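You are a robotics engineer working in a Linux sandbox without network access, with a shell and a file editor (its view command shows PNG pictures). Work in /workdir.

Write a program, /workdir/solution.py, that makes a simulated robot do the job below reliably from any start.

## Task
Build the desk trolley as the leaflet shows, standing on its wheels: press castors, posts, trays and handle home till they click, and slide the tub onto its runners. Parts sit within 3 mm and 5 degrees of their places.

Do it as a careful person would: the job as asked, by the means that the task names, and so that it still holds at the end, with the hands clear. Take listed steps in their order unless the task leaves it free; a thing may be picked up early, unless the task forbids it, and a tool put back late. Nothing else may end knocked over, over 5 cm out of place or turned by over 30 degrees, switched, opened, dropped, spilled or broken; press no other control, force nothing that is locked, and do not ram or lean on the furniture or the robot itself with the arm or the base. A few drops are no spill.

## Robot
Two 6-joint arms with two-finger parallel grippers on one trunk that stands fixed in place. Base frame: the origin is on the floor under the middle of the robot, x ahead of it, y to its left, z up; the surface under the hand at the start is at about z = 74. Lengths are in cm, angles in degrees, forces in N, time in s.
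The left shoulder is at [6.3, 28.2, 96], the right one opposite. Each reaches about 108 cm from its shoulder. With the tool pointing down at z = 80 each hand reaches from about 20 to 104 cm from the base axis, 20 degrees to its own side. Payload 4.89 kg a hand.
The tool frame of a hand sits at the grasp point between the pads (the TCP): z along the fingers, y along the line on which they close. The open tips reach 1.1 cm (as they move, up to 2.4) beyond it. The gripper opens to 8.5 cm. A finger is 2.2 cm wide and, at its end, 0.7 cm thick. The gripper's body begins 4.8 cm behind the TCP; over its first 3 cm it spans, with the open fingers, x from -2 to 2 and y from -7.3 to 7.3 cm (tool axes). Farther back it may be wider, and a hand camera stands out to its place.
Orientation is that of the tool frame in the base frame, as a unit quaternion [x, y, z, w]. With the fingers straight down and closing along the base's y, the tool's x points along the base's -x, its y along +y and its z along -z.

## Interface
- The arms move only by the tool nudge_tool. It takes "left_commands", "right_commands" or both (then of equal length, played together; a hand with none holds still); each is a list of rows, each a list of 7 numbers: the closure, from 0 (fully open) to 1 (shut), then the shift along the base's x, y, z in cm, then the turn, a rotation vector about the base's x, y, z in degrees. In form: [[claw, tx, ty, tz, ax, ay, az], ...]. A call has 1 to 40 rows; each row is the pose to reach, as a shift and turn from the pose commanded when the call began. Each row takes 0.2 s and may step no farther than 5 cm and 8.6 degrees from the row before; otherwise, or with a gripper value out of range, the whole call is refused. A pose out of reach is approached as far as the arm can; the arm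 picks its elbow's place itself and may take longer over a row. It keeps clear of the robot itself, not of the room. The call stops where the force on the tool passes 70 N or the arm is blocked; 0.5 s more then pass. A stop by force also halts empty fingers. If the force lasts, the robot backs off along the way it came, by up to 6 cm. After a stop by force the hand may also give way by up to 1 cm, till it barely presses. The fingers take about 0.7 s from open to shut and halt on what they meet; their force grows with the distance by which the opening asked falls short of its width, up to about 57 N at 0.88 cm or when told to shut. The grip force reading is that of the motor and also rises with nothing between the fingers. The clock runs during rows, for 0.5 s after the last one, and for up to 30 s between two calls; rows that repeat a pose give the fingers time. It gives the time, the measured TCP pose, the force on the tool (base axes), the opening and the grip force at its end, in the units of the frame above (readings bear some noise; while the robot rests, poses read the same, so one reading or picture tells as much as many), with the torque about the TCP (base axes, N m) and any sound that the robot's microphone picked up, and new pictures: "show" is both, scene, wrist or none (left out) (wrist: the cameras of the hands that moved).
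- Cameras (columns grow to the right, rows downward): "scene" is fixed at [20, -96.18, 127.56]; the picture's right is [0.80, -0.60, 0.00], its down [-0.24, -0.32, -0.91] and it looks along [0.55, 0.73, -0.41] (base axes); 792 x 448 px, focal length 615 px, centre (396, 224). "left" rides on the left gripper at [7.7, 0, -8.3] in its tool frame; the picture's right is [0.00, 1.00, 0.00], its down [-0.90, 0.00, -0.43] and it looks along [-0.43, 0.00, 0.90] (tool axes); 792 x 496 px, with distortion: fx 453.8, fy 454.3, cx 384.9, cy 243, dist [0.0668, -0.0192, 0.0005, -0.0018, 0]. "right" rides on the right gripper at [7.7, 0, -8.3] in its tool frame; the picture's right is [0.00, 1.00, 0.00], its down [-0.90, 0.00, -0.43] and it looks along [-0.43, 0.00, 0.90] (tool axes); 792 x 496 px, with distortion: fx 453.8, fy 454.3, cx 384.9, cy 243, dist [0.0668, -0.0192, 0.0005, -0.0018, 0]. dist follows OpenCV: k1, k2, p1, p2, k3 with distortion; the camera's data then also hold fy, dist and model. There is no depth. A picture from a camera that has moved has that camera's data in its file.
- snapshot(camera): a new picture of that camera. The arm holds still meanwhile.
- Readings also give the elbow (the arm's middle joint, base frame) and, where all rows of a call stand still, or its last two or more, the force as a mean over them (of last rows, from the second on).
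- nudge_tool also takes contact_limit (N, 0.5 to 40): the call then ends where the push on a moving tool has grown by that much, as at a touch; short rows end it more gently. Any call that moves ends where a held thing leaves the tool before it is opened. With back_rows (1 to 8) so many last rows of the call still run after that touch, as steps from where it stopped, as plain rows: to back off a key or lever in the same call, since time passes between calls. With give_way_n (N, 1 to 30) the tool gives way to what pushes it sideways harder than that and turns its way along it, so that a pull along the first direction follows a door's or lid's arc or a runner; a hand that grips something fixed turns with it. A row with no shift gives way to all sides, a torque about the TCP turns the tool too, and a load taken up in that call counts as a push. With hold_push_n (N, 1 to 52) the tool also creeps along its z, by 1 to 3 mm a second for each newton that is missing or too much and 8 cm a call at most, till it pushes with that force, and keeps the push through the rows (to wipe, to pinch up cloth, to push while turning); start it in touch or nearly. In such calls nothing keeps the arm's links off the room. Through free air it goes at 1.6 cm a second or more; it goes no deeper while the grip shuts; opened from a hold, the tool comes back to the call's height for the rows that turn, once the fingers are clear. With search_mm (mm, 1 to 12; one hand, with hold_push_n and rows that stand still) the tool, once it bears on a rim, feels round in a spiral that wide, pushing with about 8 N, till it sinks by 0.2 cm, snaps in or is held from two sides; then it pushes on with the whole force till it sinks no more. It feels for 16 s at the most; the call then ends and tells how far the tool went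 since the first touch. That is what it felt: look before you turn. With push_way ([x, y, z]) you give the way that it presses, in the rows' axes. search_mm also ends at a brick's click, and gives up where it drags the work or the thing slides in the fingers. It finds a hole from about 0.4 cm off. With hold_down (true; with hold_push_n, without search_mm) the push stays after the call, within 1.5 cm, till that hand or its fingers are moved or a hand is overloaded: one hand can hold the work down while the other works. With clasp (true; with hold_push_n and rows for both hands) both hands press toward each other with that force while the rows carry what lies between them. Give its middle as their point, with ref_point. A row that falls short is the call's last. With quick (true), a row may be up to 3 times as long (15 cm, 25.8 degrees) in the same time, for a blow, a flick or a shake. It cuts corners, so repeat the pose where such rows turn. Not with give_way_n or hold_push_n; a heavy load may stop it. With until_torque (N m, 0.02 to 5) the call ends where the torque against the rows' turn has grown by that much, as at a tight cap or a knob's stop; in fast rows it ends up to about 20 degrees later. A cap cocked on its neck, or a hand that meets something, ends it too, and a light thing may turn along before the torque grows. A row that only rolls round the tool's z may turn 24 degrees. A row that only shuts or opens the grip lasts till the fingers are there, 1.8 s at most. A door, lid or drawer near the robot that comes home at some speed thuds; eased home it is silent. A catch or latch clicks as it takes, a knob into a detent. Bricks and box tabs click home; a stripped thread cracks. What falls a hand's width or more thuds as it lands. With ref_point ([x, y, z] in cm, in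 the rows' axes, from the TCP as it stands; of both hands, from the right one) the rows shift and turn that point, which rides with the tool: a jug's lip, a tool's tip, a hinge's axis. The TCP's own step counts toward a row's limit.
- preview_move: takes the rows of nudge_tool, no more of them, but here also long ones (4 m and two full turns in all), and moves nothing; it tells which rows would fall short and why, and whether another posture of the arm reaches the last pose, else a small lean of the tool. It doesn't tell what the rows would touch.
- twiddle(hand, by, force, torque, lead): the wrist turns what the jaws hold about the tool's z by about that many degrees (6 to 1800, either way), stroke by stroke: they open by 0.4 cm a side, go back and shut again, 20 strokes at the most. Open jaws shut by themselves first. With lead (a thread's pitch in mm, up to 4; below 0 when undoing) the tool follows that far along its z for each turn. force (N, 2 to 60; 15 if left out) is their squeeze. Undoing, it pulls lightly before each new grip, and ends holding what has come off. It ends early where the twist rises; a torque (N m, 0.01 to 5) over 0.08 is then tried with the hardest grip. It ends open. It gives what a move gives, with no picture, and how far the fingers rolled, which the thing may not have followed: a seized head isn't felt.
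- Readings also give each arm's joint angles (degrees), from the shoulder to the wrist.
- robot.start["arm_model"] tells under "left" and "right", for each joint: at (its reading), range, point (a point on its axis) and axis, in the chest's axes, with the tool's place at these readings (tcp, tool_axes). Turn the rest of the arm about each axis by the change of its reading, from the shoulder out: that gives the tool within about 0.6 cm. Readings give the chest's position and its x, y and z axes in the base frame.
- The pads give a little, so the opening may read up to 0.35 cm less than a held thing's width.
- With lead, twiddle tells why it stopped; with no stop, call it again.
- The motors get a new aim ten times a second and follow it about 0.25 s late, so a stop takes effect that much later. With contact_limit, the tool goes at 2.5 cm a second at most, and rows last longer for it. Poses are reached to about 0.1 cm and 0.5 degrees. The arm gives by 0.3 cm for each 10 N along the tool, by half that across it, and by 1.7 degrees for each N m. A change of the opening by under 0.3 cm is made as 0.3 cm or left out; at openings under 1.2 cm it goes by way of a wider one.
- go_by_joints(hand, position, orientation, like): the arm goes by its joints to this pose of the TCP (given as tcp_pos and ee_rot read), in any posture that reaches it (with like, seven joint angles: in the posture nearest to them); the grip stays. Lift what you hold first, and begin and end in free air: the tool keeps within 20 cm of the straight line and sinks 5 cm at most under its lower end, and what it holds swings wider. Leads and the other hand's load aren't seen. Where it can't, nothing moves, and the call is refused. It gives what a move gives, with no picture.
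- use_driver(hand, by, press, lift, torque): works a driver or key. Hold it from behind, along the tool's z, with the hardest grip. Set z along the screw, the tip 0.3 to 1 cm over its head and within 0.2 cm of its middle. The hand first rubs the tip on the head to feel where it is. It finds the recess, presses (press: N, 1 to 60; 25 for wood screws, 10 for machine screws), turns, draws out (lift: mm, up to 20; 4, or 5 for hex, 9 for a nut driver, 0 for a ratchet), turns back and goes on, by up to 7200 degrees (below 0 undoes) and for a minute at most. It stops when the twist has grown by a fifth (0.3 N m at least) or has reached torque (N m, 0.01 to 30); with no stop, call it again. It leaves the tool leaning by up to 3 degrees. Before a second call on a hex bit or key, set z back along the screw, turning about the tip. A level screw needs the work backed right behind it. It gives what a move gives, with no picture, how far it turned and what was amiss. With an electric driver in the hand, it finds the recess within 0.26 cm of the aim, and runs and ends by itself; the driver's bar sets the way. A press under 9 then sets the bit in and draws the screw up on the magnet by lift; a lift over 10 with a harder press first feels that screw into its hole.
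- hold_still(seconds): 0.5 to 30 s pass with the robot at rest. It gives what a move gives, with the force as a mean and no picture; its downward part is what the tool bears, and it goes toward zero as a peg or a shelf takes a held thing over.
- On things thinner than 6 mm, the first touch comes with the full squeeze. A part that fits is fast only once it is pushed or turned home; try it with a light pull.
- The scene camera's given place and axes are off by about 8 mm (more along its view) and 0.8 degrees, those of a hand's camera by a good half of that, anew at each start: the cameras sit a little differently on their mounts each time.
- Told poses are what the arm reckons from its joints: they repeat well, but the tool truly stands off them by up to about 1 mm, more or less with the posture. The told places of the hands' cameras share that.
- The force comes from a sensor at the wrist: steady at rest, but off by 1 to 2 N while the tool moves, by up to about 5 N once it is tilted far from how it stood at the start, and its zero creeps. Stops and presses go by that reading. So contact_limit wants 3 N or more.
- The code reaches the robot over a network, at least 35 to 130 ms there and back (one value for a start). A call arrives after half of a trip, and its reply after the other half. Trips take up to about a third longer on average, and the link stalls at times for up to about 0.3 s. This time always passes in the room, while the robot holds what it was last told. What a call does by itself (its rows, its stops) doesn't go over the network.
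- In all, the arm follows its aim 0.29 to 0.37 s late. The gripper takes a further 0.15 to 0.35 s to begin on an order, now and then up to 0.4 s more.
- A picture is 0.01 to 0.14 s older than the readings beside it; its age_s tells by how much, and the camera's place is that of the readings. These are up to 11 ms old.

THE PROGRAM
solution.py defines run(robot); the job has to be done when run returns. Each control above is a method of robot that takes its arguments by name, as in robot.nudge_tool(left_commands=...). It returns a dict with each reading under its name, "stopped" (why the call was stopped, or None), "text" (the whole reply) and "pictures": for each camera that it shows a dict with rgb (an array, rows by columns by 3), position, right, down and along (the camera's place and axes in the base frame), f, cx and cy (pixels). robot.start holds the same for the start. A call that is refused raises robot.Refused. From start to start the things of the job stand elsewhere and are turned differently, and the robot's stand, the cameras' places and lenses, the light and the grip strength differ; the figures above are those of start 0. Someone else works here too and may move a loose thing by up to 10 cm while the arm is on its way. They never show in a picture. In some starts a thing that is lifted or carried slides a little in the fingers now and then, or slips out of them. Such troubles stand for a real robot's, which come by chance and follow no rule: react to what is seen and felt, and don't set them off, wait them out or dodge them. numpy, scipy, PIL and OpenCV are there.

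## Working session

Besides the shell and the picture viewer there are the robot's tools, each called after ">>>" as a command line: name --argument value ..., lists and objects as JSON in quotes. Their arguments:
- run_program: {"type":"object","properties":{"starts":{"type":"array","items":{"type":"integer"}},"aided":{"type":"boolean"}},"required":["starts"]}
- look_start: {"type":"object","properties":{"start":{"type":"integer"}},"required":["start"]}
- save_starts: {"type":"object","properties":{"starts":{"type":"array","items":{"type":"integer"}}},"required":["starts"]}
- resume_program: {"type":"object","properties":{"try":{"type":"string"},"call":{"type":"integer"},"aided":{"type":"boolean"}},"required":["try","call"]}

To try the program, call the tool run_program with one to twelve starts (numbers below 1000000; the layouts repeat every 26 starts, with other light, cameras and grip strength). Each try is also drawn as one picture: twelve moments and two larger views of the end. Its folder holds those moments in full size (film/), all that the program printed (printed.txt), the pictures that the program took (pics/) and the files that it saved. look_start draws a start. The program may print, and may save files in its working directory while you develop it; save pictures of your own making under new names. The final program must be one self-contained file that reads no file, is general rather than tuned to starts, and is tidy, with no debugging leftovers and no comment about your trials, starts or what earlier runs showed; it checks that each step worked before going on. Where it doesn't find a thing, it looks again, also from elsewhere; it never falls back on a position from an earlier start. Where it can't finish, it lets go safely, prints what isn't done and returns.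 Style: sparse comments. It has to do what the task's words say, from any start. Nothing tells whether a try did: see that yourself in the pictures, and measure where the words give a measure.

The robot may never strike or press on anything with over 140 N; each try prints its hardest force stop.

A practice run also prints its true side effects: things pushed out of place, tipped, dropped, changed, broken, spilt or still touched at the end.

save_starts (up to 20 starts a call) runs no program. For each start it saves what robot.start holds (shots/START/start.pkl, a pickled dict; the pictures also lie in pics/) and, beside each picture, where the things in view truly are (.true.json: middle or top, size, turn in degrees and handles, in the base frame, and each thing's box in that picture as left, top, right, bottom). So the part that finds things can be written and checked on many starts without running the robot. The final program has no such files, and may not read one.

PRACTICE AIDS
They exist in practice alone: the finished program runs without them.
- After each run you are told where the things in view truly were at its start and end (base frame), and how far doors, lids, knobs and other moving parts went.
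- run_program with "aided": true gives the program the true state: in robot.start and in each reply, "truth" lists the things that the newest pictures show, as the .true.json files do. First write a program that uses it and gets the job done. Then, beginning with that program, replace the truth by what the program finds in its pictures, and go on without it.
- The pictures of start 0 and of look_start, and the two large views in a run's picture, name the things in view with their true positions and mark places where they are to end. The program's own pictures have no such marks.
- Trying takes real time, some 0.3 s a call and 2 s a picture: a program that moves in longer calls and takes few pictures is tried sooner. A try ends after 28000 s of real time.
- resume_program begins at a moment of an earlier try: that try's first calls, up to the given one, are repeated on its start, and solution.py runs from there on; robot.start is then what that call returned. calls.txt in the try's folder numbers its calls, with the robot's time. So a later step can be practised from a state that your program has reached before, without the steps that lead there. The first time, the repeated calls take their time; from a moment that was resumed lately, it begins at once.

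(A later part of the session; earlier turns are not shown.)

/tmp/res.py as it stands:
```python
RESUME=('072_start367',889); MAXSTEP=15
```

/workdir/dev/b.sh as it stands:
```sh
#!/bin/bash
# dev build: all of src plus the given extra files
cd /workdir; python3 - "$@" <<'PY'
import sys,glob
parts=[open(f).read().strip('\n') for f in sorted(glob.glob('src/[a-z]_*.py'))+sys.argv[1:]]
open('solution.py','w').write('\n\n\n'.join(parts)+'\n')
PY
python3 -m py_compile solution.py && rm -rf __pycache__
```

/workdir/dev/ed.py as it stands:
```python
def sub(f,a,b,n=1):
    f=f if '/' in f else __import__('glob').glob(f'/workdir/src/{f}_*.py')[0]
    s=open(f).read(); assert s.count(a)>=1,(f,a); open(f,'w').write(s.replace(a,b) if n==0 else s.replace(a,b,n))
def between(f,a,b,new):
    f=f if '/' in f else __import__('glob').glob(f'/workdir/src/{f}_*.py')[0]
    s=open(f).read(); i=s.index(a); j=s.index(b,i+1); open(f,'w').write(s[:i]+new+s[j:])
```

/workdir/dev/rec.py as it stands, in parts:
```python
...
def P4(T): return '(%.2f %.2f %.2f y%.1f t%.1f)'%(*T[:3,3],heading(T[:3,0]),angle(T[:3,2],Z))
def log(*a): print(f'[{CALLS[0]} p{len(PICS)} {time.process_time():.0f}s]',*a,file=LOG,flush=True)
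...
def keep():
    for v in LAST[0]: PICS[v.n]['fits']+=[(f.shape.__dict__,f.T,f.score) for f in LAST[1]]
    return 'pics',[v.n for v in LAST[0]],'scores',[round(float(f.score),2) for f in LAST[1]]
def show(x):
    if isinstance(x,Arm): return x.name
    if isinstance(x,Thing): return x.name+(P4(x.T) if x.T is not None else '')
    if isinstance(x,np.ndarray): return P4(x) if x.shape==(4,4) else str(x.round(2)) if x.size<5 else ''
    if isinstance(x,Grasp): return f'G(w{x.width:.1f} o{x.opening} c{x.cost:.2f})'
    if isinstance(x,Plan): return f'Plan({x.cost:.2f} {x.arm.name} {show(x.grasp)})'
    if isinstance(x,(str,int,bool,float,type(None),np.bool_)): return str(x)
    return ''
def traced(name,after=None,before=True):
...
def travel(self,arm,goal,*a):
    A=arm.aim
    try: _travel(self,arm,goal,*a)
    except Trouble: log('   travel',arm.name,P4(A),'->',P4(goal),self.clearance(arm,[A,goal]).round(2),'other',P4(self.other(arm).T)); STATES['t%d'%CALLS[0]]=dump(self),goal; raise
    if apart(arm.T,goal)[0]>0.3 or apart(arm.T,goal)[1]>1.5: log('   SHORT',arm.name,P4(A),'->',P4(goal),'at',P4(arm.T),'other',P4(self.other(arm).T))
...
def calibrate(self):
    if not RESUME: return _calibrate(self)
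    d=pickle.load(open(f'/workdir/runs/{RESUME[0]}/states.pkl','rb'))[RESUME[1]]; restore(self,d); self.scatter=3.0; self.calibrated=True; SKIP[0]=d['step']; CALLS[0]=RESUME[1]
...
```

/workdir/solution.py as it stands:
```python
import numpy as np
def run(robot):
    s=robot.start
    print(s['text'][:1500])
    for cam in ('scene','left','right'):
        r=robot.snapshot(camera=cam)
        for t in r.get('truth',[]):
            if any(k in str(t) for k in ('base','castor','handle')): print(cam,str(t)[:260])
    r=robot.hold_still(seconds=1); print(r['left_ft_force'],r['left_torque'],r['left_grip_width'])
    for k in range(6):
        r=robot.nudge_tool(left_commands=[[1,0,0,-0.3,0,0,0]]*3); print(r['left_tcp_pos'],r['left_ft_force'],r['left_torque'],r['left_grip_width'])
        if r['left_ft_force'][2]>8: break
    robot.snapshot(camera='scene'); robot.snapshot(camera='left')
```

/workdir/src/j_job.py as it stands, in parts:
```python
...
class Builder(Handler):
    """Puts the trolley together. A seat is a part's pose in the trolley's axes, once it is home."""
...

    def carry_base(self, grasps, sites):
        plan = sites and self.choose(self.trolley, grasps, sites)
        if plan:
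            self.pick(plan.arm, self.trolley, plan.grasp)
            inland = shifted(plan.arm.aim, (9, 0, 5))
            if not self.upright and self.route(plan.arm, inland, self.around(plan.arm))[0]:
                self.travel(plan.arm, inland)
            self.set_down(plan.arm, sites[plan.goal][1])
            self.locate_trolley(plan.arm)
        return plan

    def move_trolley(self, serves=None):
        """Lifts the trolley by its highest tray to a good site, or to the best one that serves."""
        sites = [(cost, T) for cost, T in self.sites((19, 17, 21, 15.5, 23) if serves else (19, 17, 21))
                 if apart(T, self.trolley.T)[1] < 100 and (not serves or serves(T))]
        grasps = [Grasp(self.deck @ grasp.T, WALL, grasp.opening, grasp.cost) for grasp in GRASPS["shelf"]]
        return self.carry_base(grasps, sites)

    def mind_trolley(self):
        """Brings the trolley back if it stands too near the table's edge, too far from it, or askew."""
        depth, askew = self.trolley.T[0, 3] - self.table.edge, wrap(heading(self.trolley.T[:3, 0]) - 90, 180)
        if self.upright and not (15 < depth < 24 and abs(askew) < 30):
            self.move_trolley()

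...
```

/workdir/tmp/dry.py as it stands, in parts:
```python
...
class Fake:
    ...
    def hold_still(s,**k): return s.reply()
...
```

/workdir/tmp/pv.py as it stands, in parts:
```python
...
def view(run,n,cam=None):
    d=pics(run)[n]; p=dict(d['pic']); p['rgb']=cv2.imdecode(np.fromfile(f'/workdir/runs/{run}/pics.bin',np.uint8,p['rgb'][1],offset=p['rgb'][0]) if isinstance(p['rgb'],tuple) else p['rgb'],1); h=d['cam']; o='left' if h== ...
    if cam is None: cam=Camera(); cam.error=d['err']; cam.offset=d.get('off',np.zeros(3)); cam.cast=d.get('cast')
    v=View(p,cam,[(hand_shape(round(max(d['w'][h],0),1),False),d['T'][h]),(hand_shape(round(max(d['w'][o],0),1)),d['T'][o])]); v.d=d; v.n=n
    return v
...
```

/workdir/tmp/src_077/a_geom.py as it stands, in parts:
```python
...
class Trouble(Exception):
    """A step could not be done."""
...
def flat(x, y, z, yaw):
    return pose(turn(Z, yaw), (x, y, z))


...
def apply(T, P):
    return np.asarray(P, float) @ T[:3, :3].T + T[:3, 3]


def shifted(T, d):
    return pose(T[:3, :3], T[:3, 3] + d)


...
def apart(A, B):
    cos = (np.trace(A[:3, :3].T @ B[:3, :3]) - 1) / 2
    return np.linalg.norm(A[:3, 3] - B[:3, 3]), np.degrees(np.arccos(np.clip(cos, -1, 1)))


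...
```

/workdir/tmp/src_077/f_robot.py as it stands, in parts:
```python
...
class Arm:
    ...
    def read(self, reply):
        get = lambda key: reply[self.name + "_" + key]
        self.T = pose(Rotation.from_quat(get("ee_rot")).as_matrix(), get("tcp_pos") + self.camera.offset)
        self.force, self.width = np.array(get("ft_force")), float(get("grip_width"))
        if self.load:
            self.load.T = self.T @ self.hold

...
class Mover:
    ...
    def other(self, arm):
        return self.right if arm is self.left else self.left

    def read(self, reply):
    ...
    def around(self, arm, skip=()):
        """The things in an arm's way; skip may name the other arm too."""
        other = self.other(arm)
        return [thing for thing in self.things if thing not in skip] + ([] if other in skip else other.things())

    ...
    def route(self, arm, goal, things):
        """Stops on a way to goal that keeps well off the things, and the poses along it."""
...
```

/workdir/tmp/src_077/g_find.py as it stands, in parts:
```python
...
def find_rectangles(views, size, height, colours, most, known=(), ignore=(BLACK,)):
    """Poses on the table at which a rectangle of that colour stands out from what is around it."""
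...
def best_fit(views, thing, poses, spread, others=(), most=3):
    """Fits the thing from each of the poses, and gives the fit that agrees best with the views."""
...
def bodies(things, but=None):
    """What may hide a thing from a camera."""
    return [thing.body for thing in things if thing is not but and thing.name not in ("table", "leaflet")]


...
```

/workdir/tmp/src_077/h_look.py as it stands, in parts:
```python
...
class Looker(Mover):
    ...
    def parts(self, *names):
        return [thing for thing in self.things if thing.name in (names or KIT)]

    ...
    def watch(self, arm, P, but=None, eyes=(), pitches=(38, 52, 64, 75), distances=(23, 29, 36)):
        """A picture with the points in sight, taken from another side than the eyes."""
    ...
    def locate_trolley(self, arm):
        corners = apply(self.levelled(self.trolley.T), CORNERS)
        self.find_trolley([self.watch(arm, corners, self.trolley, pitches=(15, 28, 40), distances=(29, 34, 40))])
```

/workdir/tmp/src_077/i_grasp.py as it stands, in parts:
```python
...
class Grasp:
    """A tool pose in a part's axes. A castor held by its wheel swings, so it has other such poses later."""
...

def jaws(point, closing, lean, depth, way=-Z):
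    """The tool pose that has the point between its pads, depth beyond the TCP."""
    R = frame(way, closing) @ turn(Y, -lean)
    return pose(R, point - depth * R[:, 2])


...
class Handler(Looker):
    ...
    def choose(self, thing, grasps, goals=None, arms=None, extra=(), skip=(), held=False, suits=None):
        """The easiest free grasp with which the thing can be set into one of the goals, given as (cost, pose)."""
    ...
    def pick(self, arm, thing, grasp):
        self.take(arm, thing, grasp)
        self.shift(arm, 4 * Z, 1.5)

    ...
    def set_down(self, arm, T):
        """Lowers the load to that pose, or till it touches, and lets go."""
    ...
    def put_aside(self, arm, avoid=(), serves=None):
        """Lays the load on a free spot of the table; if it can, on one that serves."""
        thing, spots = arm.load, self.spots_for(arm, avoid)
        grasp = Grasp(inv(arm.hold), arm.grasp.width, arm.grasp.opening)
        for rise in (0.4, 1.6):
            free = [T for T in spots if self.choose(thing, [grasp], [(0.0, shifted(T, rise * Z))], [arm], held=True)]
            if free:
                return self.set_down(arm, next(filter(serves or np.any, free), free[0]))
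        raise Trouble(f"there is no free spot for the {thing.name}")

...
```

View /workdir/tmp/a.png

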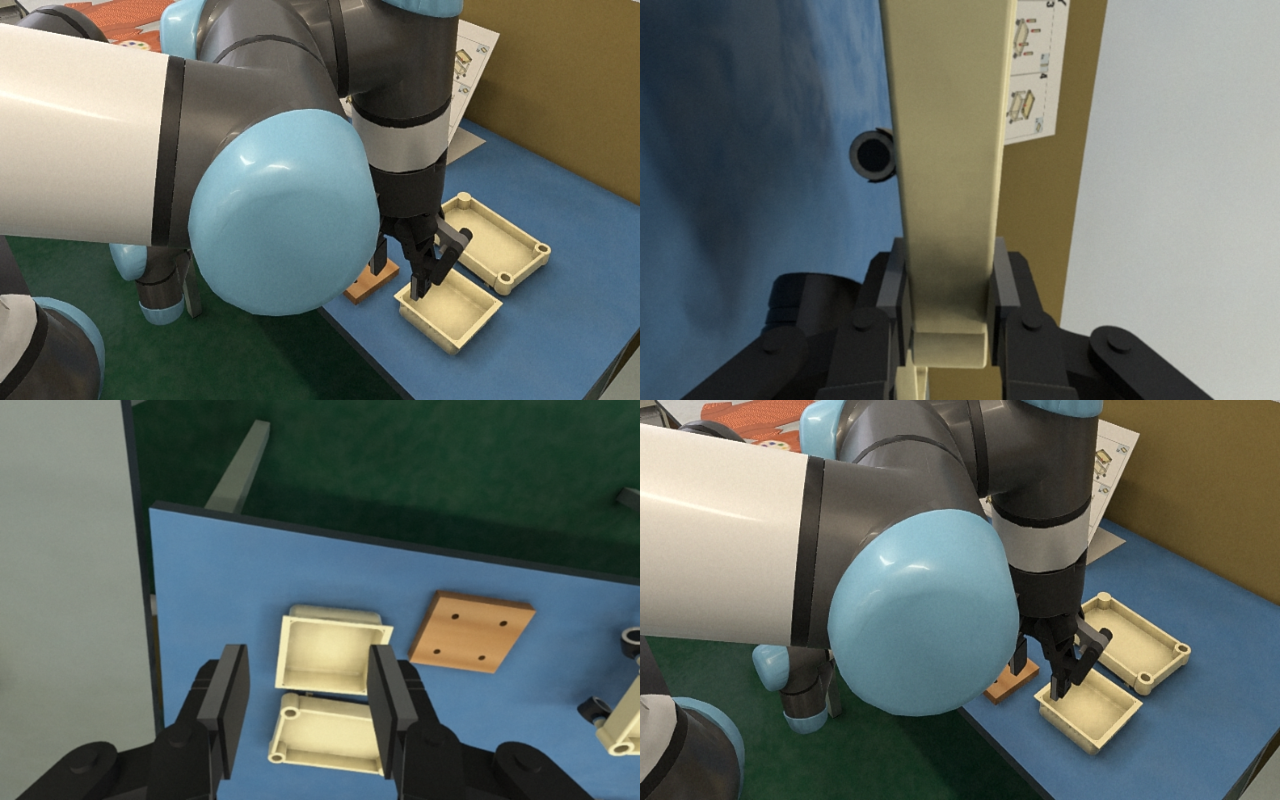

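```bash
cd /workdir; grep -n "^LYING\|^LOOSE\|^TRUSTED" src/*.py; grep -n -A14 "^def confirm\|^def best_fit" src/g_find.py; grep -n -A32 "^def find_rectangles" src/g_find.py; cat dev/r.sh; sed -n 1,110p dev/rec.py | cut -c1-220
```

```text
src/g_find.py:4:TRUSTED = 0.4
src/g_find.py:168:LYING = [0.6, 0.6, 0.02, 0.05, 0.05, 4]
src/g_find.py:170:LOOSE = [0.6, 0.6, 0.4, 8, 8, 8]
108:def best_fit(views, thing, poses, spread, others=(), most=3):
109-    """Fits the thing from each of the poses, and gives the fit that agrees best with the views."""
110-    thing = Thing(thing.name, thing.shape, poses[0], thing.colours)
111-    views = best_views(views, thing, most, others)
112-    pivot = (thing.bounds[0] + thing.bounds[1]) / 2
113-    fits = [Fit(thing.shape, T, spread, thing.colours, pivot=pivot) for T in poses]
114-    return max((adjust(views, [fit], COARSE, others=others) for fit in fits if views), key=lambda fit: fit.score,
115-               default=fits[0])
116-
117-
118-def bodies(things, but=None):
119-    """What may hide a thing from a camera."""
120-    return [thing.body for thing in things if thing is not but and thing.name not in ("table", "leaflet")]
121-
122-
--
134:def confirm(views, thing, spread, others=(), plan=COARSE):
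135-    """Fits the thing from where it is thought to be; tells whether it is there."""
136-    views, before = best_views(views, thing, 4, others), thing.T
137-    if views:
138-        fit = refit(views, thing.fit(spread, pivot=np.mean(thing.bounds, 0)), others, plan)
139-        thing.T = fit.T
140-        if fit.score > TRUSTED and presence(views, thing, others) > max(1.05 - fit.score, 0.35):
141-            return True
142-    thing.T = before
143-    return False
144-
145-
146-def search(views, thing, points, xy, radius, rotations, heights, most, known, size=0.3):
147-    """Resting poses near xy that put the thing's points where the views have its colour."""
148-    middle = points.mean(0)
74:def find_rectangles(views, size, height, colours, most, known=(), ignore=(BLACK,)):
75-    """Poses on the table at which a rectangle of that colour stands out from what is around it."""
76-    hits, seen = share(views, level(height), colours, ignore, known)
77-    grey = share(views, level(height), (GREY,), known=known)[0]
78-    inside, around = (2 * hits - seen) / (seen + 0.1), (seen - 2 * (hits + grey)) / (seen + 0.1)
79-    yaws, scores = np.arange(0, 180, 5), []
80-    for yaw in yaws:
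81-        out = beyond(size, yaw)
82-        kernels = [k.astype(np.float32) / k.sum() for k in ((out < 0) & (out > -3.5), (out > 0.3) & (out < 2))]
83-        scores.append(cv2.filter2D(inside, -1, kernels[0]) + cv2.filter2D(around, -1, kernels[1]))
84-    best, way = np.max(scores, 0), np.argmax(scores, 0)
85-    return [flat(*xy, TABLE, yaws[way[tuple(cells(xy))]]) for xy in peaks(best, 0.75, min(size), most)]
86-
87-
88-@functools.lru_cache(4096)
89-def depth_along(shape, up):
90-    return shape.bounds(across(up).T)[0][2]
91-
92-
93-def lowest(shape, R):
94-    return depth_along(shape, tuple(R[2].round(3)))
95-
96-
97-def resting(shape, T, height=0.0):
98-    return pose(T[:3, :3], (*T[:2, 3], TABLE + height - lowest(shape, T[:3, :3])))
99-
100-
101-def best_views(views, thing, most, others=()):
102-    """The views that show most of the thing, and largest."""
103-    P = apply(thing.T, thing.core)
104-    worth = [view.sees(P, others).mean() ** 2 / np.linalg.norm(view.eye - thing.middle) for view in views]
105-    return [views[k] for k in np.argsort(worth)[::-1][:most] if worth[k] > 0.1 * max(worth)]
106-
#!/bin/bash
# build for resume: r.sh RUN CALL ['python statements']
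cd /workdir; echo "RESUME=('$(basename runs/$1*)',$2); $3" > /tmp/res.py; dev/b.sh dev/rec.py /tmp/res.py
import pickle, time, traceback
MAXCALL=MAXSTEP=1e9; WATCH=(); VERBOSE=JOINTS=0; SEEN=set(); PICS=[]; LOG=open('log.txt','w'); CALLS=[0]; BIN=open('pics.bin','wb')
def P4(T): return '(%.2f %.2f %.2f y%.1f t%.1f)'%(*T[:3,3],heading(T[:3,0]),angle(T[:3,2],Z))
def log(*a): print(f'[{CALLS[0]} p{len(PICS)} {time.process_time():.0f}s]',*a,file=LOG,flush=True)
class Done(BaseException): pass
T0=time.time()
class Spy:
    def __init__(s,r): s.r=r; s.start=r.start; s.Refused=r.Refused
    def __getattr__(s,k):
        f=getattr(s.r,k)
        def g(**kw):
            if CALLS[0]>=MAXCALL: raise Done
            CALLS[0]+=1; r=f(**kw); s.last=r
            if VERBOSE and k!='snapshot': log(k,{a:(len(v),np.round(v[-1],1).tolist()) if 'comm' in a else v for a,v in kw.items()},r['text'][:VERBOSE].replace('\n',' | '))
            for h,sd in (('left',1),('right',-1)):
                if h+'_commands' in kw:
                    qr=np.delete(np.array(r[h+'_joint angles']),2); qm=joints(sd,[pose(Rotation.from_quat(r[h+'_ee_rot']).as_matrix(),r[h+'_tcp_pos'])])[0]
                    if np.abs(qr-qm).max()>6 or JOINTS: log('   JOINTS',h,qr.round(0),'model',qm.round(0),np.round(r[h+'_tcp_pos'],1),len(kw[h+'_commands']),'t',r['t'],r['text'].split('\n')[0][:150]*(not r['text'].starts
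            if r.get('stopped'): h='left' if 'left_commands' in kw else 'right'; log('   STOP',r['stopped'].replace('stopped in ','').replace('the force on the tool changed by as much as was asked','touch')[:31],r[h+'_tc
            for l in r['text'].split('\n'):
                if 'out of reach' in l: h='left' if 'left_commands' in kw else 'right'; log('   TEXT',l.replace('out of reach, approached as far as the arm can','')[:200],r[h+'_tcp_pos'],r[h+'_joint angles'])
            for l in r['text'].split('\n'):
                if l.startswith('heard'): log('  ',l)
            return r
        return g
_look=Mover.look
def look(self,arm):
    v=_look(self,arm); p=dict(self.robot.last['pictures'][arm.name]); b=cv2.imencode('.png',p['rgb'],[cv2.IMWRITE_PNG_COMPRESSION,1])[1]; p['rgb']=(BIN.tell(),b.size); BIN.write(b.tobytes()); BIN.flush()
    v.n=len(PICS)
    if WATCH:
        tr=self.robot.last.get('truth') or []
        log('     truth',arm.name,[(t['name'][:12],t.get('centre'),t.get('yaw'),t.get('tilt')) for t in tr if any(w in t['name'] for w in WATCH)])
    PICS.append(dict(pic=p,cam=arm.name,T={a.name:a.T for a in self.arms},w={a.name:a.width for a in self.arms},err=arm.camera.error,off=arm.camera.offset,cast=arm.camera.cast,things=[(t.name,t.T) for t in self.things],w
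Mover.look=look
_adjust=adjust
def adjust(views,fits,*a,**k):
    r=_adjust(views,fits,*a,**k); LAST[:]=[views,fits]; return r
LAST=[[],[]]
_refit=refit; _register=register
def refit(views,*a,**k):
    r=_refit(views,*a,**k); LAST[:]=[views,[r]]; return r
def register(views,*a,**k):
    r=_register(views,*a,**k); LAST[:]=[views,r]; return r
def keep():
    for v in LAST[0]: PICS[v.n]['fits']+=[(f.shape.__dict__,f.T,f.score) for f in LAST[1]]
    return 'pics',[v.n for v in LAST[0]],'scores',[round(float(f.score),2) for f in LAST[1]]
def show(x):
    if isinstance(x,Arm): return x.name
    if isinstance(x,Thing): return x.name+(P4(x.T) if x.T is not None else '')
    if isinstance(x,np.ndarray): return P4(x) if x.shape==(4,4) else str(x.round(2)) if x.size<5 else ''
    if isinstance(x,Grasp): return f'G(w{x.width:.1f} o{x.opening} c{x.cost:.2f})'
    if isinstance(x,Plan): return f'Plan({x.cost:.2f} {x.arm.name} {show(x.grasp)})'
    if isinstance(x,(str,int,bool,float,type(None),np.bool_)): return str(x)
    return ''
def traced(name,after=None,before=True):
    f=getattr(Builder,name)
    def g(self,*a,**k):
        if before: log(name,*map(show,a))
        try: r=f(self,*a,**k)
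        except Trouble as t:
            if not getattr(t,'told',0): t.told=1; log('!!',name,t,*(keep() if LAST else ()))
            raise
        if after: log('  ',name,'->',*after(self,r,*a))
        return r
    setattr(Builder,name,g)
for n in 'mount_castor mount_post mount_tray mount_handle hang_tub push_tub turn_over carry_base move_trolley coax rub drag_to_edge drag make_room clear_away recover put_aside hand_over steady poke set_down fetch persist
traced('take_stock',lambda s,r,*a:[show(t) for t in s.things[2:] if t.name!='holder' and not (t.name=='post' and t.T[2,2]>0.99)]+[len(s.holders),len(s.parts('post'))],False)
traced('steady',lambda s,r,*a:[show(s.trolley),*keep()],False)
traced('inspect',lambda s,r,t:[show(t),*keep()],False)
traced('approach',lambda s,r,arm,t,g,sp:[arm.name,show(t),show(g),'tool',P4(arm.T),*keep()],False)
traced('close',lambda s,r,arm,*a:[arm.width],False)
traced('measure',lambda s,r,arm,*a:[show(arm.load),show(s.trolley),'hold',np.round(arm.hold[:3,3],2),'swing %.1f'%arm.swing if arm.grasp.swings else '',*keep()],False)
traced('seen_hold',lambda s,r,arm:[P4(arm.T@r),P4(inv(arm.hold)@r),np.round(turn_vector(r[:3,:3]@arm.hold[:3,:3].T),2),*keep()],False)
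traced('enter',lambda s,r,*a:[r],False)
traced('leaning_posts',lambda s,r:[*[(apply(inv(LAST[1][0].T)@f.T,POST*Z)-c-(s.deck[2,3]+RIM+POST)*Z).round(2) for c,f in zip(CORNERS,LAST[1][1:])],len(r),show(s.trolley),*keep()],False)
traced('bear_on',lambda s,r,arm,f:[P4(arm.T),(arm.force-s.unloaded).round(1)],False)
traced('lay_in',lambda s,r,*a:[P4(inv(s.trolley.T@r[1])@r[0].T),*keep()],False)
traced('locate_tub',lambda s,r,*a:[P4(inv(s.trolley.T@TUB_HOME)@s.tub.T),show(s.trolley),*keep()],False)
traced('locate_trolley',lambda s,r,*a:[show(s.trolley),*keep()],False)
traced('insert',lambda s,r,arm,*a:[(arm.T[:3,3]-r[:3,3]).round(2),(arm.force-s.unloaded).round(1),'tool',P4(arm.T)],False)
_follow=Builder.follow
def follow(self,arm,poses,**k):
    r=_follow(self,arm,poses,**k)
    if k.get('contact_limit')==20: log('   dip',(arm.T[:3,3]-poses[-1][:3,3]+(0,0,.3 if arm.load.name=='post' else .65)).round(2),(arm.force-self.unloaded).round(1))
    return r
Builder.follow=follow
_relax=Builder.relax
def relax(self,arm):
    log('   relax',P4(arm.T),(arm.force-getattr(self,'unloaded',0)).round(1),self.snapped); _relax(self,arm)
Builder.relax=relax
_travel=Builder.travel
def travel(self,arm,goal,*a):
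    A=arm.aim
    try: _travel(self,arm,goal,*a)
    except Trouble: log('   travel',arm.name,P4(A),'->',P4(goal),self.clearance(arm,[A,goal]).round(2),'other',P4(self.other(arm).T)); STATES['t%d'%CALLS[0]]=dump(self),goal; raise
    if apart(arm.T,goal)[0]>0.3 or apart(arm.T,goal)[1]>1.5: log('   SHORT',arm.name,P4(A),'->',P4(goal),'at',P4(arm.T),'other',P4(self.other(arm).T))
Builder.travel=travel
STATES={}; STEP=[0]; RESUME=None
def dump(s):
    return dict(bare=dict(s.without_posts.__dict__),offs=[a.camera.offset for a in s.arms],more=dict(wheel_seats=list(s.wheel_seats),tub_off=s.tub_off,rolled=s.rolled),grasps=[a.grasp and a.grasp.__dict__.copy() for a in
                arms=[(a.camera.error,a.camera.cast,a.claw,a.T,a.width) for a in s.arms])
def restore(s,d):
    s.wanted=dict(d['wanted']); s.things=[]
    for t in d['things']:
        sh=Shape(); sh.__dict__.update(t['shape']); sh.tubes=[k if len(k)==6 else (*k,np.zeros(3)) for k in sh.tubes]; th=Thing(t['name'],sh); th.__dict__.update({k:v for k,v in t.items() if k!='shape'}); s.things.append
        if th.name in SHAPES: th.reshape(SHAPES[th.name])
    s.table,s.leaflet,s.trolley=s.things[:3]; s.holders=s.parts('holder'); s.__dict__.update(d.get('more',{})); s.tub=(s.parts('hanging tub') or [None])[0]
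    if 'bare' in d: s.without_posts=Shape(); s.without_posts.__dict__.update(d['bare'])
    for a,o in zip(s.arms,d.get('offs',[])): a.camera.offset=o
    for a,g in zip(s.arms,d.get('grasps',[])): a.grasp=g and Grasp(g['T'],g['width'],g['opening'])
```

```bash
cd /workdir; PYTHONPATH=dev python3 - <<'E'
from ed import *
between('j','''    def carry_base(self, grasps, sites):''','''    def move_trolley(self, serves=None):''','''    def has_slid(self, arm):
        """Finds the base afresh where it hangs level in the hand; tells whether it has slid along the pads."""
        base, before, views = self.trolley, self.trolley.T, []
        others, spread, high = bodies(self.things, base), [0.6, 0.6, 0.3, 2, 2, 4], before[2, 3] - TABLE
        for _ in range(3):
            views.append(self.watch(self.other(arm), apply(before, CORNERS), base, [view.eye for view in views],
                                    (15, 28, 40), (36, 42, 48)))
            spots = find_rectangles(views, (20.9, 13.9), high + 2.2, (CREAM,), 3, self.parts("shelf", "top", "tub"))
            spots = [shifted(T, high * Z) for T in spots if math.dist(T[:2, 3], arm.T[:2, 3]) < 14]
            fit = best_fit(views, base, [before, *spots], spread, others)
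            if fit.score > TRUSTED + 0.1:
                T = min((fit.T @ flat(0, 0, 0, yaw) for yaw in (0, 180)), key=lambda T: apart(T, before)[1])
                if apart(T, before)[0] > 0.8 or apart(T, before)[1] > 4:
                    base.T, arm.hold = T, inv(arm.T) @ T
                return base.T is T
        raise Trouble("the base is not in the hand as it should be")

    def flip(self, arm, site):
        """Turns the held base over; gives the site for it, which is another one if it has slid meanwhile."""
        inland = shifted(arm.aim, (9, 0, 5))
        if self.route(arm, inland, self.around(arm))[0]:
            self.travel(arm, inland)
        self.travel(arm, shifted(site @ inv(arm.hold), 5 * Z))
        if not self.has_slid(arm):
            return site
        sites = self.sites((13, 12, 11, 10))
        plan = self.choose(self.trolley, [arm.present_grasp], sites, [arm], held=True)
        if not plan:
            raise Trouble("there is no site for the base")
        return sites[plan.goal][1]

    def carry_base(self, grasps, sites):
        plan = sites and self.choose(self.trolley, grasps, sites)
        if plan:
            arm, site = plan.arm, sites[plan.goal][1]
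            self.pick(arm, self.trolley, plan.grasp)
            self.set_down(arm, site if self.upright else self.flip(arm, site))
            self.locate_trolley(arm)
        return plan

''')
sub('j','''[arm.present_grasp]''','''[grasp_of(arm)]''')
sub('i','''        grasp = Grasp(inv(arm.hold), arm.grasp.width, arm.grasp.opening)
        for rise''','''        grasp = grasp_of(arm)
        for rise''')
sub('i','''def jaws(point, closing''','''def grasp_of(arm):
    """The grasp in which the arm has its load now."""
    return Grasp(inv(arm.hold), arm.grasp.width, arm.grasp.opening)


def jaws(point, closing''')
E
sed -n 110,150p dev/rec.py | cut -c1-240
```

```text
    for a,g in zip(s.arms,d.get('grasps',[])): a.grasp=g and Grasp(g['T'],g['width'],g['opening'])
    for a,(e,c,claw,T,w) in zip(s.arms,d['arms']): a.camera.error,a.camera.cast,a.claw,a.T,a.aim,a.width=e,c,claw,T,T,w
_persist=Builder.persist; _calibrate=Builder.calibrate; SKIP=[0]
def persist(self,step,*a):
    if step==self.calibrate: return _persist(self,step)
    STEP[0]+=1
    if STEP[0]<SKIP[0]: return
    STATES[CALLS[0]]=dump(self); log('== step',STEP[0],'wall %.0f'%(time.time()-T0))
    if STEP[0]>MAXSTEP: raise Done
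    return _persist(self,step,*a)
def calibrate(self):
    if not RESUME: return _calibrate(self)
    d=pickle.load(open(f'/workdir/runs/{RESUME[0]}/states.pkl','rb'))[RESUME[1]]; restore(self,d); self.scatter=3.0; self.calibrated=True; SKIP[0]=d['step']; CALLS[0]=RESUME[1]
Builder.persist=persist; Builder.calibrate=calibrate
_run=run
def run(robot):
    if 'left_tcp_pos' not in robot.start: robot.start=robot.hold_still(seconds=0.5)
    try: _run(Spy(robot))
    except Done: pass
    except Exception: log(traceback.format_exc()); print(traceback.format_exc()[-600:])
    finally: log('end'); pickle.dump(PICS,open('pics.pkl','wb')); pickle.dump(STATES,open('states.pkl','wb'))
```

```bash
cd /workdir; PYTHONPATH=dev python3 - <<'E'
from ed import *
between('j','''    def has_slid(self, arm):''','''    def carry_base(self, grasps, sites):''','''    def find_in_hand(self, arm):
        """Where the base hangs, level, in the hand."""
        base, views, high = self.trolley, [], self.trolley.T[2, 3] - TABLE
        for _ in range(3):
            with contextlib.suppress(Trouble):
                views.append(self.watch(self.other(arm), apply(base.T, CORNERS), base, [view.eye for view in views],
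                                        (15, 28, 40), (36, 42, 48)))
                spots = find_rectangles(views, (20.9, 13.9), high + 2.2, (CREAM,), 3, self.parts("shelf", "top", "tub"))
                spots = [shifted(T, high * Z) for T in spots if math.dist(T[:2, 3], arm.T[:2, 3]) < 14]
                fit = best_fit(views, base, [base.T, *spots], [0.6, 0.6, 0.3, 2, 2, 4], bodies(self.things, base))
                if fit.score > TRUSTED + 0.1:
                    return min((fit.T @ flat(0, 0, 0, yaw) for yaw in (0, 180)), key=lambda T: apart(T, base.T)[1])
        return base.T

    def flip(self, arm, site):
        """Turns the held base over; gives the site for it, which is another one if it has slid along the pads."""
        inland = shifted(arm.aim, (9, 0, 5))
        if self.route(arm, inland, self.around(arm))[0]:
            self.travel(arm, inland)
        self.travel(arm, shifted(site @ inv(arm.hold), 5 * Z))
        T = self.find_in_hand(arm)
        far, bent = apart(T, self.trolley.T)
        if far < 0.8 and bent < 4:
            return site
        self.trolley.T, arm.hold = T, inv(arm.T) @ T
        sites = self.sites((13, 12, 11, 10))
        plan = sites and self.choose(self.trolley, [grasp_of(arm)], sites, [arm], held=True)
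        return sites[plan.goal][1] if plan else site

''')
E
awk 'length>120' src/*.py
cat >> dev/rec.py <<'E'
traced('find_in_hand',lambda s,r,arm:[P4(r),'was',show(s.trolley),*keep()],False)
E
cat > dev/e44.py <<'E'
def build(self):
    self.calibrate(); CALLS[0]=248
    arm=self.left; arm.claw=1.0; self.read(self.robot.hold_still(seconds=0.5))
    for a in self.arms: a.aim=a.T
    site=flat(65.6,-1.49,79.08,-90)
    g=min(GRASPS['base'],key=lambda g: sum(apart(shifted(site,3.5*Z)@g.T,arm.T)))
    arm.grasp,arm.load,arm.hold,arm.held_width,arm.lay=g,self.trolley,inv(g.T),arm.width,np.eye(3)
    self.trolley.T=arm.T@arm.hold; log(show(self.trolley))
    route=self.route; n=[0]
    def r(*a):
        n[0]+=1
        return (None,None) if n[0]==1 else route(*a)
    self.route=r
    self.set_down(arm,self.flip(arm,site)); self.locate_trolley(arm); self.mind_trolley()
Builder.build=build
E
echo "RESUME=('077_start394',217)" > /tmp/res.py; dev/b.sh dev/rec.py /tmp/res.py dev/e44.py
```

```text
(no output)
```

>>> resume_program --try "077_start394" --call 248

```text
start 394: the program ran to its end; ended at 549 s after 38 calls; force stops 0; side effects: none; picture: runs/079_start394/film.png
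truly, at the start (base frame, cm): desk trolley base middle [76.5, -1.5, 75.3], turned -90.0 degrees; small hanging tub middle [69.4, -39.2, 75.8], turned 93.0 degrees; small castor middle [58.8, 4.9, 74.7], turned -106.0 degrees; small castor middle [76.0, -18.6, 74.7], turned 54.0 degrees; small castor middle [91.6, -7.5, 74.7], turned 40.0 degrees; small castor middle [58.3, -4.7, 74.7], turned 152.0 degrees; short post middle [59.6, 39.0, 79.5], turned -87.0 degrees; short post middle [59.8, 34.0, 79.5], turned -87.0 degrees; short post middle [60.1, 29.0, 79.5], turned -87.0 degrees; short post middle [60.3, 24.0, 79.5], turned -87.0 degrees; desk trolley shelf middle [84.4, 31.8, 75.3], turned 38.0 degrees; desk trolley top middle [86.9, -33.7, 75.8], turned -92.0 degrees; small push handle middle [66.5, 13.5, 78.3], turned -90.0 degrees; short post middle [65.0, 39.2, 79.5], turned -87.0 degrees; short post middle [65.2, 34.2, 79.5], turned -87.0 degrees; short post middle [65.5, 29.2, 79.5], turned -87.0 degrees
truly, at the end (base frame, cm): desk trolley base middle [73.7, -1.7, 80.4], turned 90.0 degrees; small hanging tub middle [69.4, -39.2, 75.8], turned 93.0 degrees; small castor middle [79.4, -10.9, 78.2], turned -38.0 degrees; small castor middle [68.0, -10.9, 78.2], turned -135.0 degrees; desk trolley top middle [86.9, -33.7, 75.8], turned -92.0 degrees; small push handle middle [65.8, 17.1, 78.3], turned -81.0 degrees; post block middle [62.6, 31.7, 74.9], turned -87.0 degrees; castor block middle [64.5, -22.0, 74.8], turned -90.0 degrees; handle block middle [65.5, 18.4, 74.9], turned -81.0 degrees
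The trolley is built.
```

```bash
cd /workdir; cut -c1-220 runs/079_start394/log.txt; cd tmp; python3 pv.py 079_start394 0 1 -c 2 2>&1 | tail -2; grep -B12 "== step 5" ../runs/077_start394/log.txt | head -3 | cut -c1-200; grep -m1 take_stock ../runs/077_start394/log.txt | cut -c1-400
```

```text
[249 p0 1s] base(65.56 -1.46 82.55 y-89.5 t0.5)
[254 p2 2s]    find_in_hand -> (64.84 5.95 84.13 y-80.5 t1.6) was base(65.60 -1.57 84.03 y-90.3 t0.3) pics [0, 1] scores [0.9]
[254 p2 2s] set_down left (65.60 -1.49 79.08 y-90.0 t0.0)
[258 p2 2s]    STOP row 12 (left hand): touch; the  [58.7, -7.9, 80.37] [1.9, 1.3, 0.3]
[258 p2 2s]    relax (58.72 -7.95 80.49 y80.2 t91.4) [1.9 1.3 0.3] False
[265 p3 3s]    locate_trolley -> base(65.68 -1.63 79.09 y-89.9 t0.1) pics [2] scores [0.86]
[265 p3 3s] move_trolley
[265 p3 3s] carry_base  
[272 p4 3s]    approach -> left base(65.65 -1.59 79.11 y-89.8 t0.3) G(w0.6 o3.0 c0.29) tool (72.27 -1.30 82.53 y-89.8 t175.0) pics [3] scores [0.78]
[274 p4 3s]    close -> 0.65
[275 p4 3s] set_down left (73.60 -1.63 79.08 y-90.0 t0.0)
[278 p4 4s]    STOP row 12 (left hand): touch; the  [80.19, -1.38, 82.38] [0.1, 0.6, -1.8]
[278 p4 4s]    relax (80.21 -1.43 82.50 y-89.7 t175.0) [ 0.1  0.6 -1.8] False
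[285 p5 4s]    locate_trolley -> base(73.65 -1.64 79.09 y-89.9 t0.0) pics [4] scores [0.88]
[286 p5 4s] end
[173 p44 47s]    insert -> [-0.    0.08  0.17] [0.2 0.3 0.4] tool (70.04 -11.60 81.57 y-137.0 t155.3)
[176 p44 47s]    heard: snap
[176 p44 47s]    relax (70.09 -11.71 81.42 y-136.5 t154.9) [-2.   2.5 16.8] True
[55 p26 35s]    take_stock -> base(76.47 -1.49 76.61 y90.0 t180.0) shelf(84.31 31.83 74.02 y37.7 t0.0) top(86.88 -33.62 75.11 y-92.3 t0.0) tub(69.42 -39.16 73.99 y92.6 t0.0) handle(66.50 14.75 75.95 y-89.9 t0.4) castor(76.17 -18.32 74.99 y53.0 t51.1) castor(91.86 -7.24 74.98 y41.0 t52.1) castor(57.91 -4.52 74.94 y151.4 t51.3) castor(58.72 4.63 74.97 y-106.1 t51.1) 3 8
```

```bash
cd /workdir; PYTHONPATH=dev python3 - <<'E'
from ed import *
sub('j','''shifted(site @ inv(arm.hold), 5 * Z))''','''shifted(site @ inv(arm.hold), 10 * Z))''')
E
for r in 077_start387 077_start392 077_start395; do echo $r; grep -A24 "== step 17" runs/$r/log.txt | tail -n +5 | cut -c1-210; done
```

```text
077_start387
[829 p141 111s]    close -> 0.68
[840 p144 114s]    measure -> tub(68.43 -20.64 95.83 y-90.7 t1.0) base(84.00 -20.99 79.21 y-91.4 t0.1) hold [-1.43 -5.6   5.14]  pics [141, 142, 143] scores [0.69, 0.73]
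[844 p145 114s]    seen_hold -> (69.82 -20.79 95.58 y-92.0 t0.5) (0.12 0.01 0.08 y-0.3 t0.6) [0.32 0.55 0.23] pics [144] scores [0.61]
[844 p145 114s] steady left   3.0
[850 p146 115s]    approach -> left base(84.04 -20.82 79.19 y-91.4 t0.2) G(w0.6 o3.0 c0.45) tool (83.24 -10.80 103.09 y178.8 t154.8) pics [145] scores [0.71]
[853 p147 115s]    close -> 0.65
[854 p148 115s]    steady -> base(84.03 -20.99 79.22 y-91.2 t0.1) pics [147] scores [0.31]
[855 p149 115s]    seen_hold -> (69.79 -20.77 95.54 y-91.9 t0.7) (0.09 -0.02 0.04 y-0.3 t0.3) [-0.19  0.16  0.31] pics [148] scores [0.61]
[859 p149 115s]    STOP row 7 (right hand): touch; the  [65.4, -23.99, 99.92] [-1.3, -0.5, -1.5]
[859 p149 115s]    enter -> False
[870 p152 117s]    measure -> tub(68.61 -20.48 95.26 y-91.1 t2.1) base(84.19 -20.55 79.28 y-90.4 t0.3) hold [-1.58 -5.53  5.51]  pics [149, 150, 151] scores [0.81, 0.75]
[874 p153 118s]    seen_hold -> (69.93 -20.43 95.51 y-90.0 t0.6) (-0.01 -0.02 -0.04 y0.1 t0.1) [-0.06 -0.15 -0.05] pics [152] scores [0.76]
[874 p153 118s] steady left   3.0
[880 p154 118s]    approach -> left base(84.13 -20.67 79.26 y-90.3 t0.2) G(w0.6 o3.0 c0.45) tool (83.18 -10.70 103.21 y179.6 t155.2) pics [153] scores [0.67]
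[883 p155 118s]    close -> 0.65
[884 p156 118s]    steady -> base(84.19 -20.48 79.28 y-90.2 t0.3) pics [155] scores [0.59]
[885 p157 118s]    seen_hold -> (69.92 -20.39 95.50 y-90.0 t0.6) (-0.00 -0.02 -0.05 y0.1 t0.2) [-0.07 -0.16 -0.05] pics [156] scores [0.78]
[899 p157 118s]    enter -> True
[901 p157 118s] == step 18 wall 1517
[901 p157 118s] push_tub
[905 p159 120s]    locate_tub -> (0.06 -5.17 0.03 y0.4 t0.0) base(84.26 -20.64 79.20 y-90.4 t0.1) pics [157, 158] scores [0.82, 0.71]
077_start392
[796 p128 131s]    close -> 0.68
[807 p131 134s]    measure -> tub(68.85 -23.24 95.63 y90.1 t0.3) base(84.13 -23.02 79.24 y91.4 t0.2) hold [-0.21 -5.6   5.19]  pics [128, 129, 130] scores [0.77, 0.74]
[811 p132 134s]    seen_hold -> (69.97 -23.18 95.61 y91.6 t0.2) (-0.03 0.01 0.03 y-0.1 t0.3) [-0.26  0.2   0.03] pics [131] scores [0.74]
[811 p132 134s] steady left   3.0
[818 p133 134s]    approach -> left base(84.11 -23.03 79.16 y91.4 t0.1) G(w1.6 o3.4 c0.77) tool (83.51 -11.21 107.60 y-173.5 t155.0) pics [132] scores [0.7]
[821 p134 134s]    close -> 1.56
[822 p135 135s]    steady -> base(84.08 -22.99 79.24 y91.3 t0.2) pics [134] scores [0.49]
[823 p136 135s]    seen_hold -> (70.05 -23.37 96.03 y91.6 t3.0) (-0.17 -0.04 0.41 y-0.1 t3.1) [ 0.98  2.94 -0.09] pics [135] scores [0.84]
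[827 p136 135s]    STOP row 7 (right hand): touch; the  [65.22, -22.55, 100.06] [-0.8, 0.0, -0.6]
[827 p136 135s]    enter -> False
[839 p139 137s]    measure -> tub(68.51 -23.13 95.17 y91.1 t3.6) base(84.11 -22.69 79.25 y91.4 t0.2) hold [-0.25 -5.45  5.3 ]  pics [136, 137, 138] scores [0.81, 0.76]
[851 p142 139s]    measure -> tub(69.98 -22.96 95.64 y91.7 t0.8) base(84.08 -22.68 79.22 y91.4 t0.2) hold [-0.27 -5.47  5.26]  pics [139, 140, 141] scores [0.72, 0.74]
[855 p143 140s]    seen_hold -> (69.91 -23.07 95.71 y91.2 t0.2) (-0.01 0.03 0.03 y0.0 t0.3) [-0.26 -0.18 -0.06] pics [142] scores [0.8]
[855 p143 140s] steady left   3.0
[862 p144 140s]    approach -> left base(84.11 -22.72 79.13 y91.3 t0.2) G(w1.6 o3.4 c0.77) tool (83.56 -10.87 107.51 y-172.9 t155.2) pics [143] scores [0.7]
[865 p145 140s]    close -> 1.56
[866 p146 140s]    steady -> base(84.10 -22.65 79.22 y91.8 t0.2) pics [145] scores [0.45]
[867 p147 140s]    seen_hold -> (69.96 -23.08 95.62 y91.2 t0.3) (-0.01 0.02 0.01 y0.1 t0.3) [-0.32 -0.11 -0.08] pics [146] scores [0.81]
[873 p147 140s]    STOP row 6 (right hand): touch; the  [66.37, -22.84, 100.18] [-0.9, 0.1, -0.7]
[873 p147 140s]    enter -> False
[882 p148 141s]    SHORT left (81.53 -9.47 113.01 y-173.4 t155.3) -> (68.60 -12.60 104.12 y105.1 t125.4) at (68.67 -12.53 104.15 y107.7 t124.6) other (62.74 -23.18 100.35 y-88.9 t172.9)
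077_start395
[762 p123 90s]    close -> 0.67
[773 p126 93s]    measure -> tub(63.77 -6.23 95.57 y92.4 t1.2) base(79.11 -5.64 79.19 y-87.8 t0.1) hold [ 0.42 -5.69  5.2 ]  pics [123, 124, 125] scores [0.72, 0.75]
[777 p127 93s]    seen_hold -> (64.90 -6.18 95.36 y91.9 t1.0) (0.04 0.08 -0.10 y0.0 t0.9) [-0.85 -0.03  0.09] pics [126] scores [0.77]
[777 p127 93s] steady left   3.0
[785 p128 93s]    approach -> left base(79.11 -5.85 79.15 y-87.9 t0.1) G(w0.6 o3.0 c0.16) tool (78.43 4.15 102.86 y-177.8 t169.9) pics [127] scores [0.8]
[788 p129 94s]    close -> 0.64
[789 p130 94s]    steady -> base(79.12 -5.61 79.19 y-87.7 t0.1) pics [129] scores [0.72]
[790 p131 94s]    seen_hold -> (64.82 -6.18 95.39 y92.4 t1.6) (0.02 0.12 -0.07 y0.1 t1.4) [-1.38 -0.2   0.18] pics [130] scores [0.71]
[794 p131 94s]    STOP row 8 (right hand): touch; the  [60.55, -7.68, 100.27] [-1.1, -0.5, -0.5]
[794 p131 94s]    enter -> False
[805 p134 96s]    measure -> tub(63.61 -6.32 95.42 y92.3 t1.5) base(79.40 -5.72 79.26 y-86.7 t0.2) hold [ 0.54 -5.55  5.24]  pics [131, 132, 133] scores [0.68, 0.71]
[809 p135 96s]    seen_hold -> (65.17 -6.23 95.57 y93.5 t0.5) (0.16 0.00 -0.12 y0.0 t0.6) [ 0.03 -0.58  0.02] pics [134] scores [0.74]
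[809 p135 96s] steady left   3.0
[817 p136 97s]    approach -> left base(79.43 -5.78 79.16 y-86.5 t0.0) G(w0.6 o3.0 c0.16) tool (78.43 4.13 102.82 y-176.5 t169.8) pics [135] scores [0.82]
[820 p137 97s]    close -> 0.64
[821 p138 97s]    steady -> base(79.41 -5.76 79.26 y-86.5 t0.2) pics [137] scores [0.72]
[822 p139 97s]    seen_hold -> (65.19 -6.19 95.53 y93.5 t0.8) (0.19 0.02 -0.14 y0.0 t0.9) [-0.16 -0.9   0.05] pics [138] scores [0.68]
[834 p139 97s]    enter -> True
[836 p139 97s] == step 18 wall 1457
[836 p139 97s] push_tub
[843 p141 98s]    locate_tub -> (0.04 -5.16 0.04 y-0.3 t0.1) base(79.43 -5.69 79.17 y-86.1 t0.1) pics [139, 140] scores [0.84, 0.69]
```

```bash
cd /workdir; dev/b.sh dev/rec.py; rm -rf tmp/src_080; cp -r src tmp/src_080; df -h /workdir | tail -1
```

```text
/dev/vda        252G   15G   67G  18% /
```

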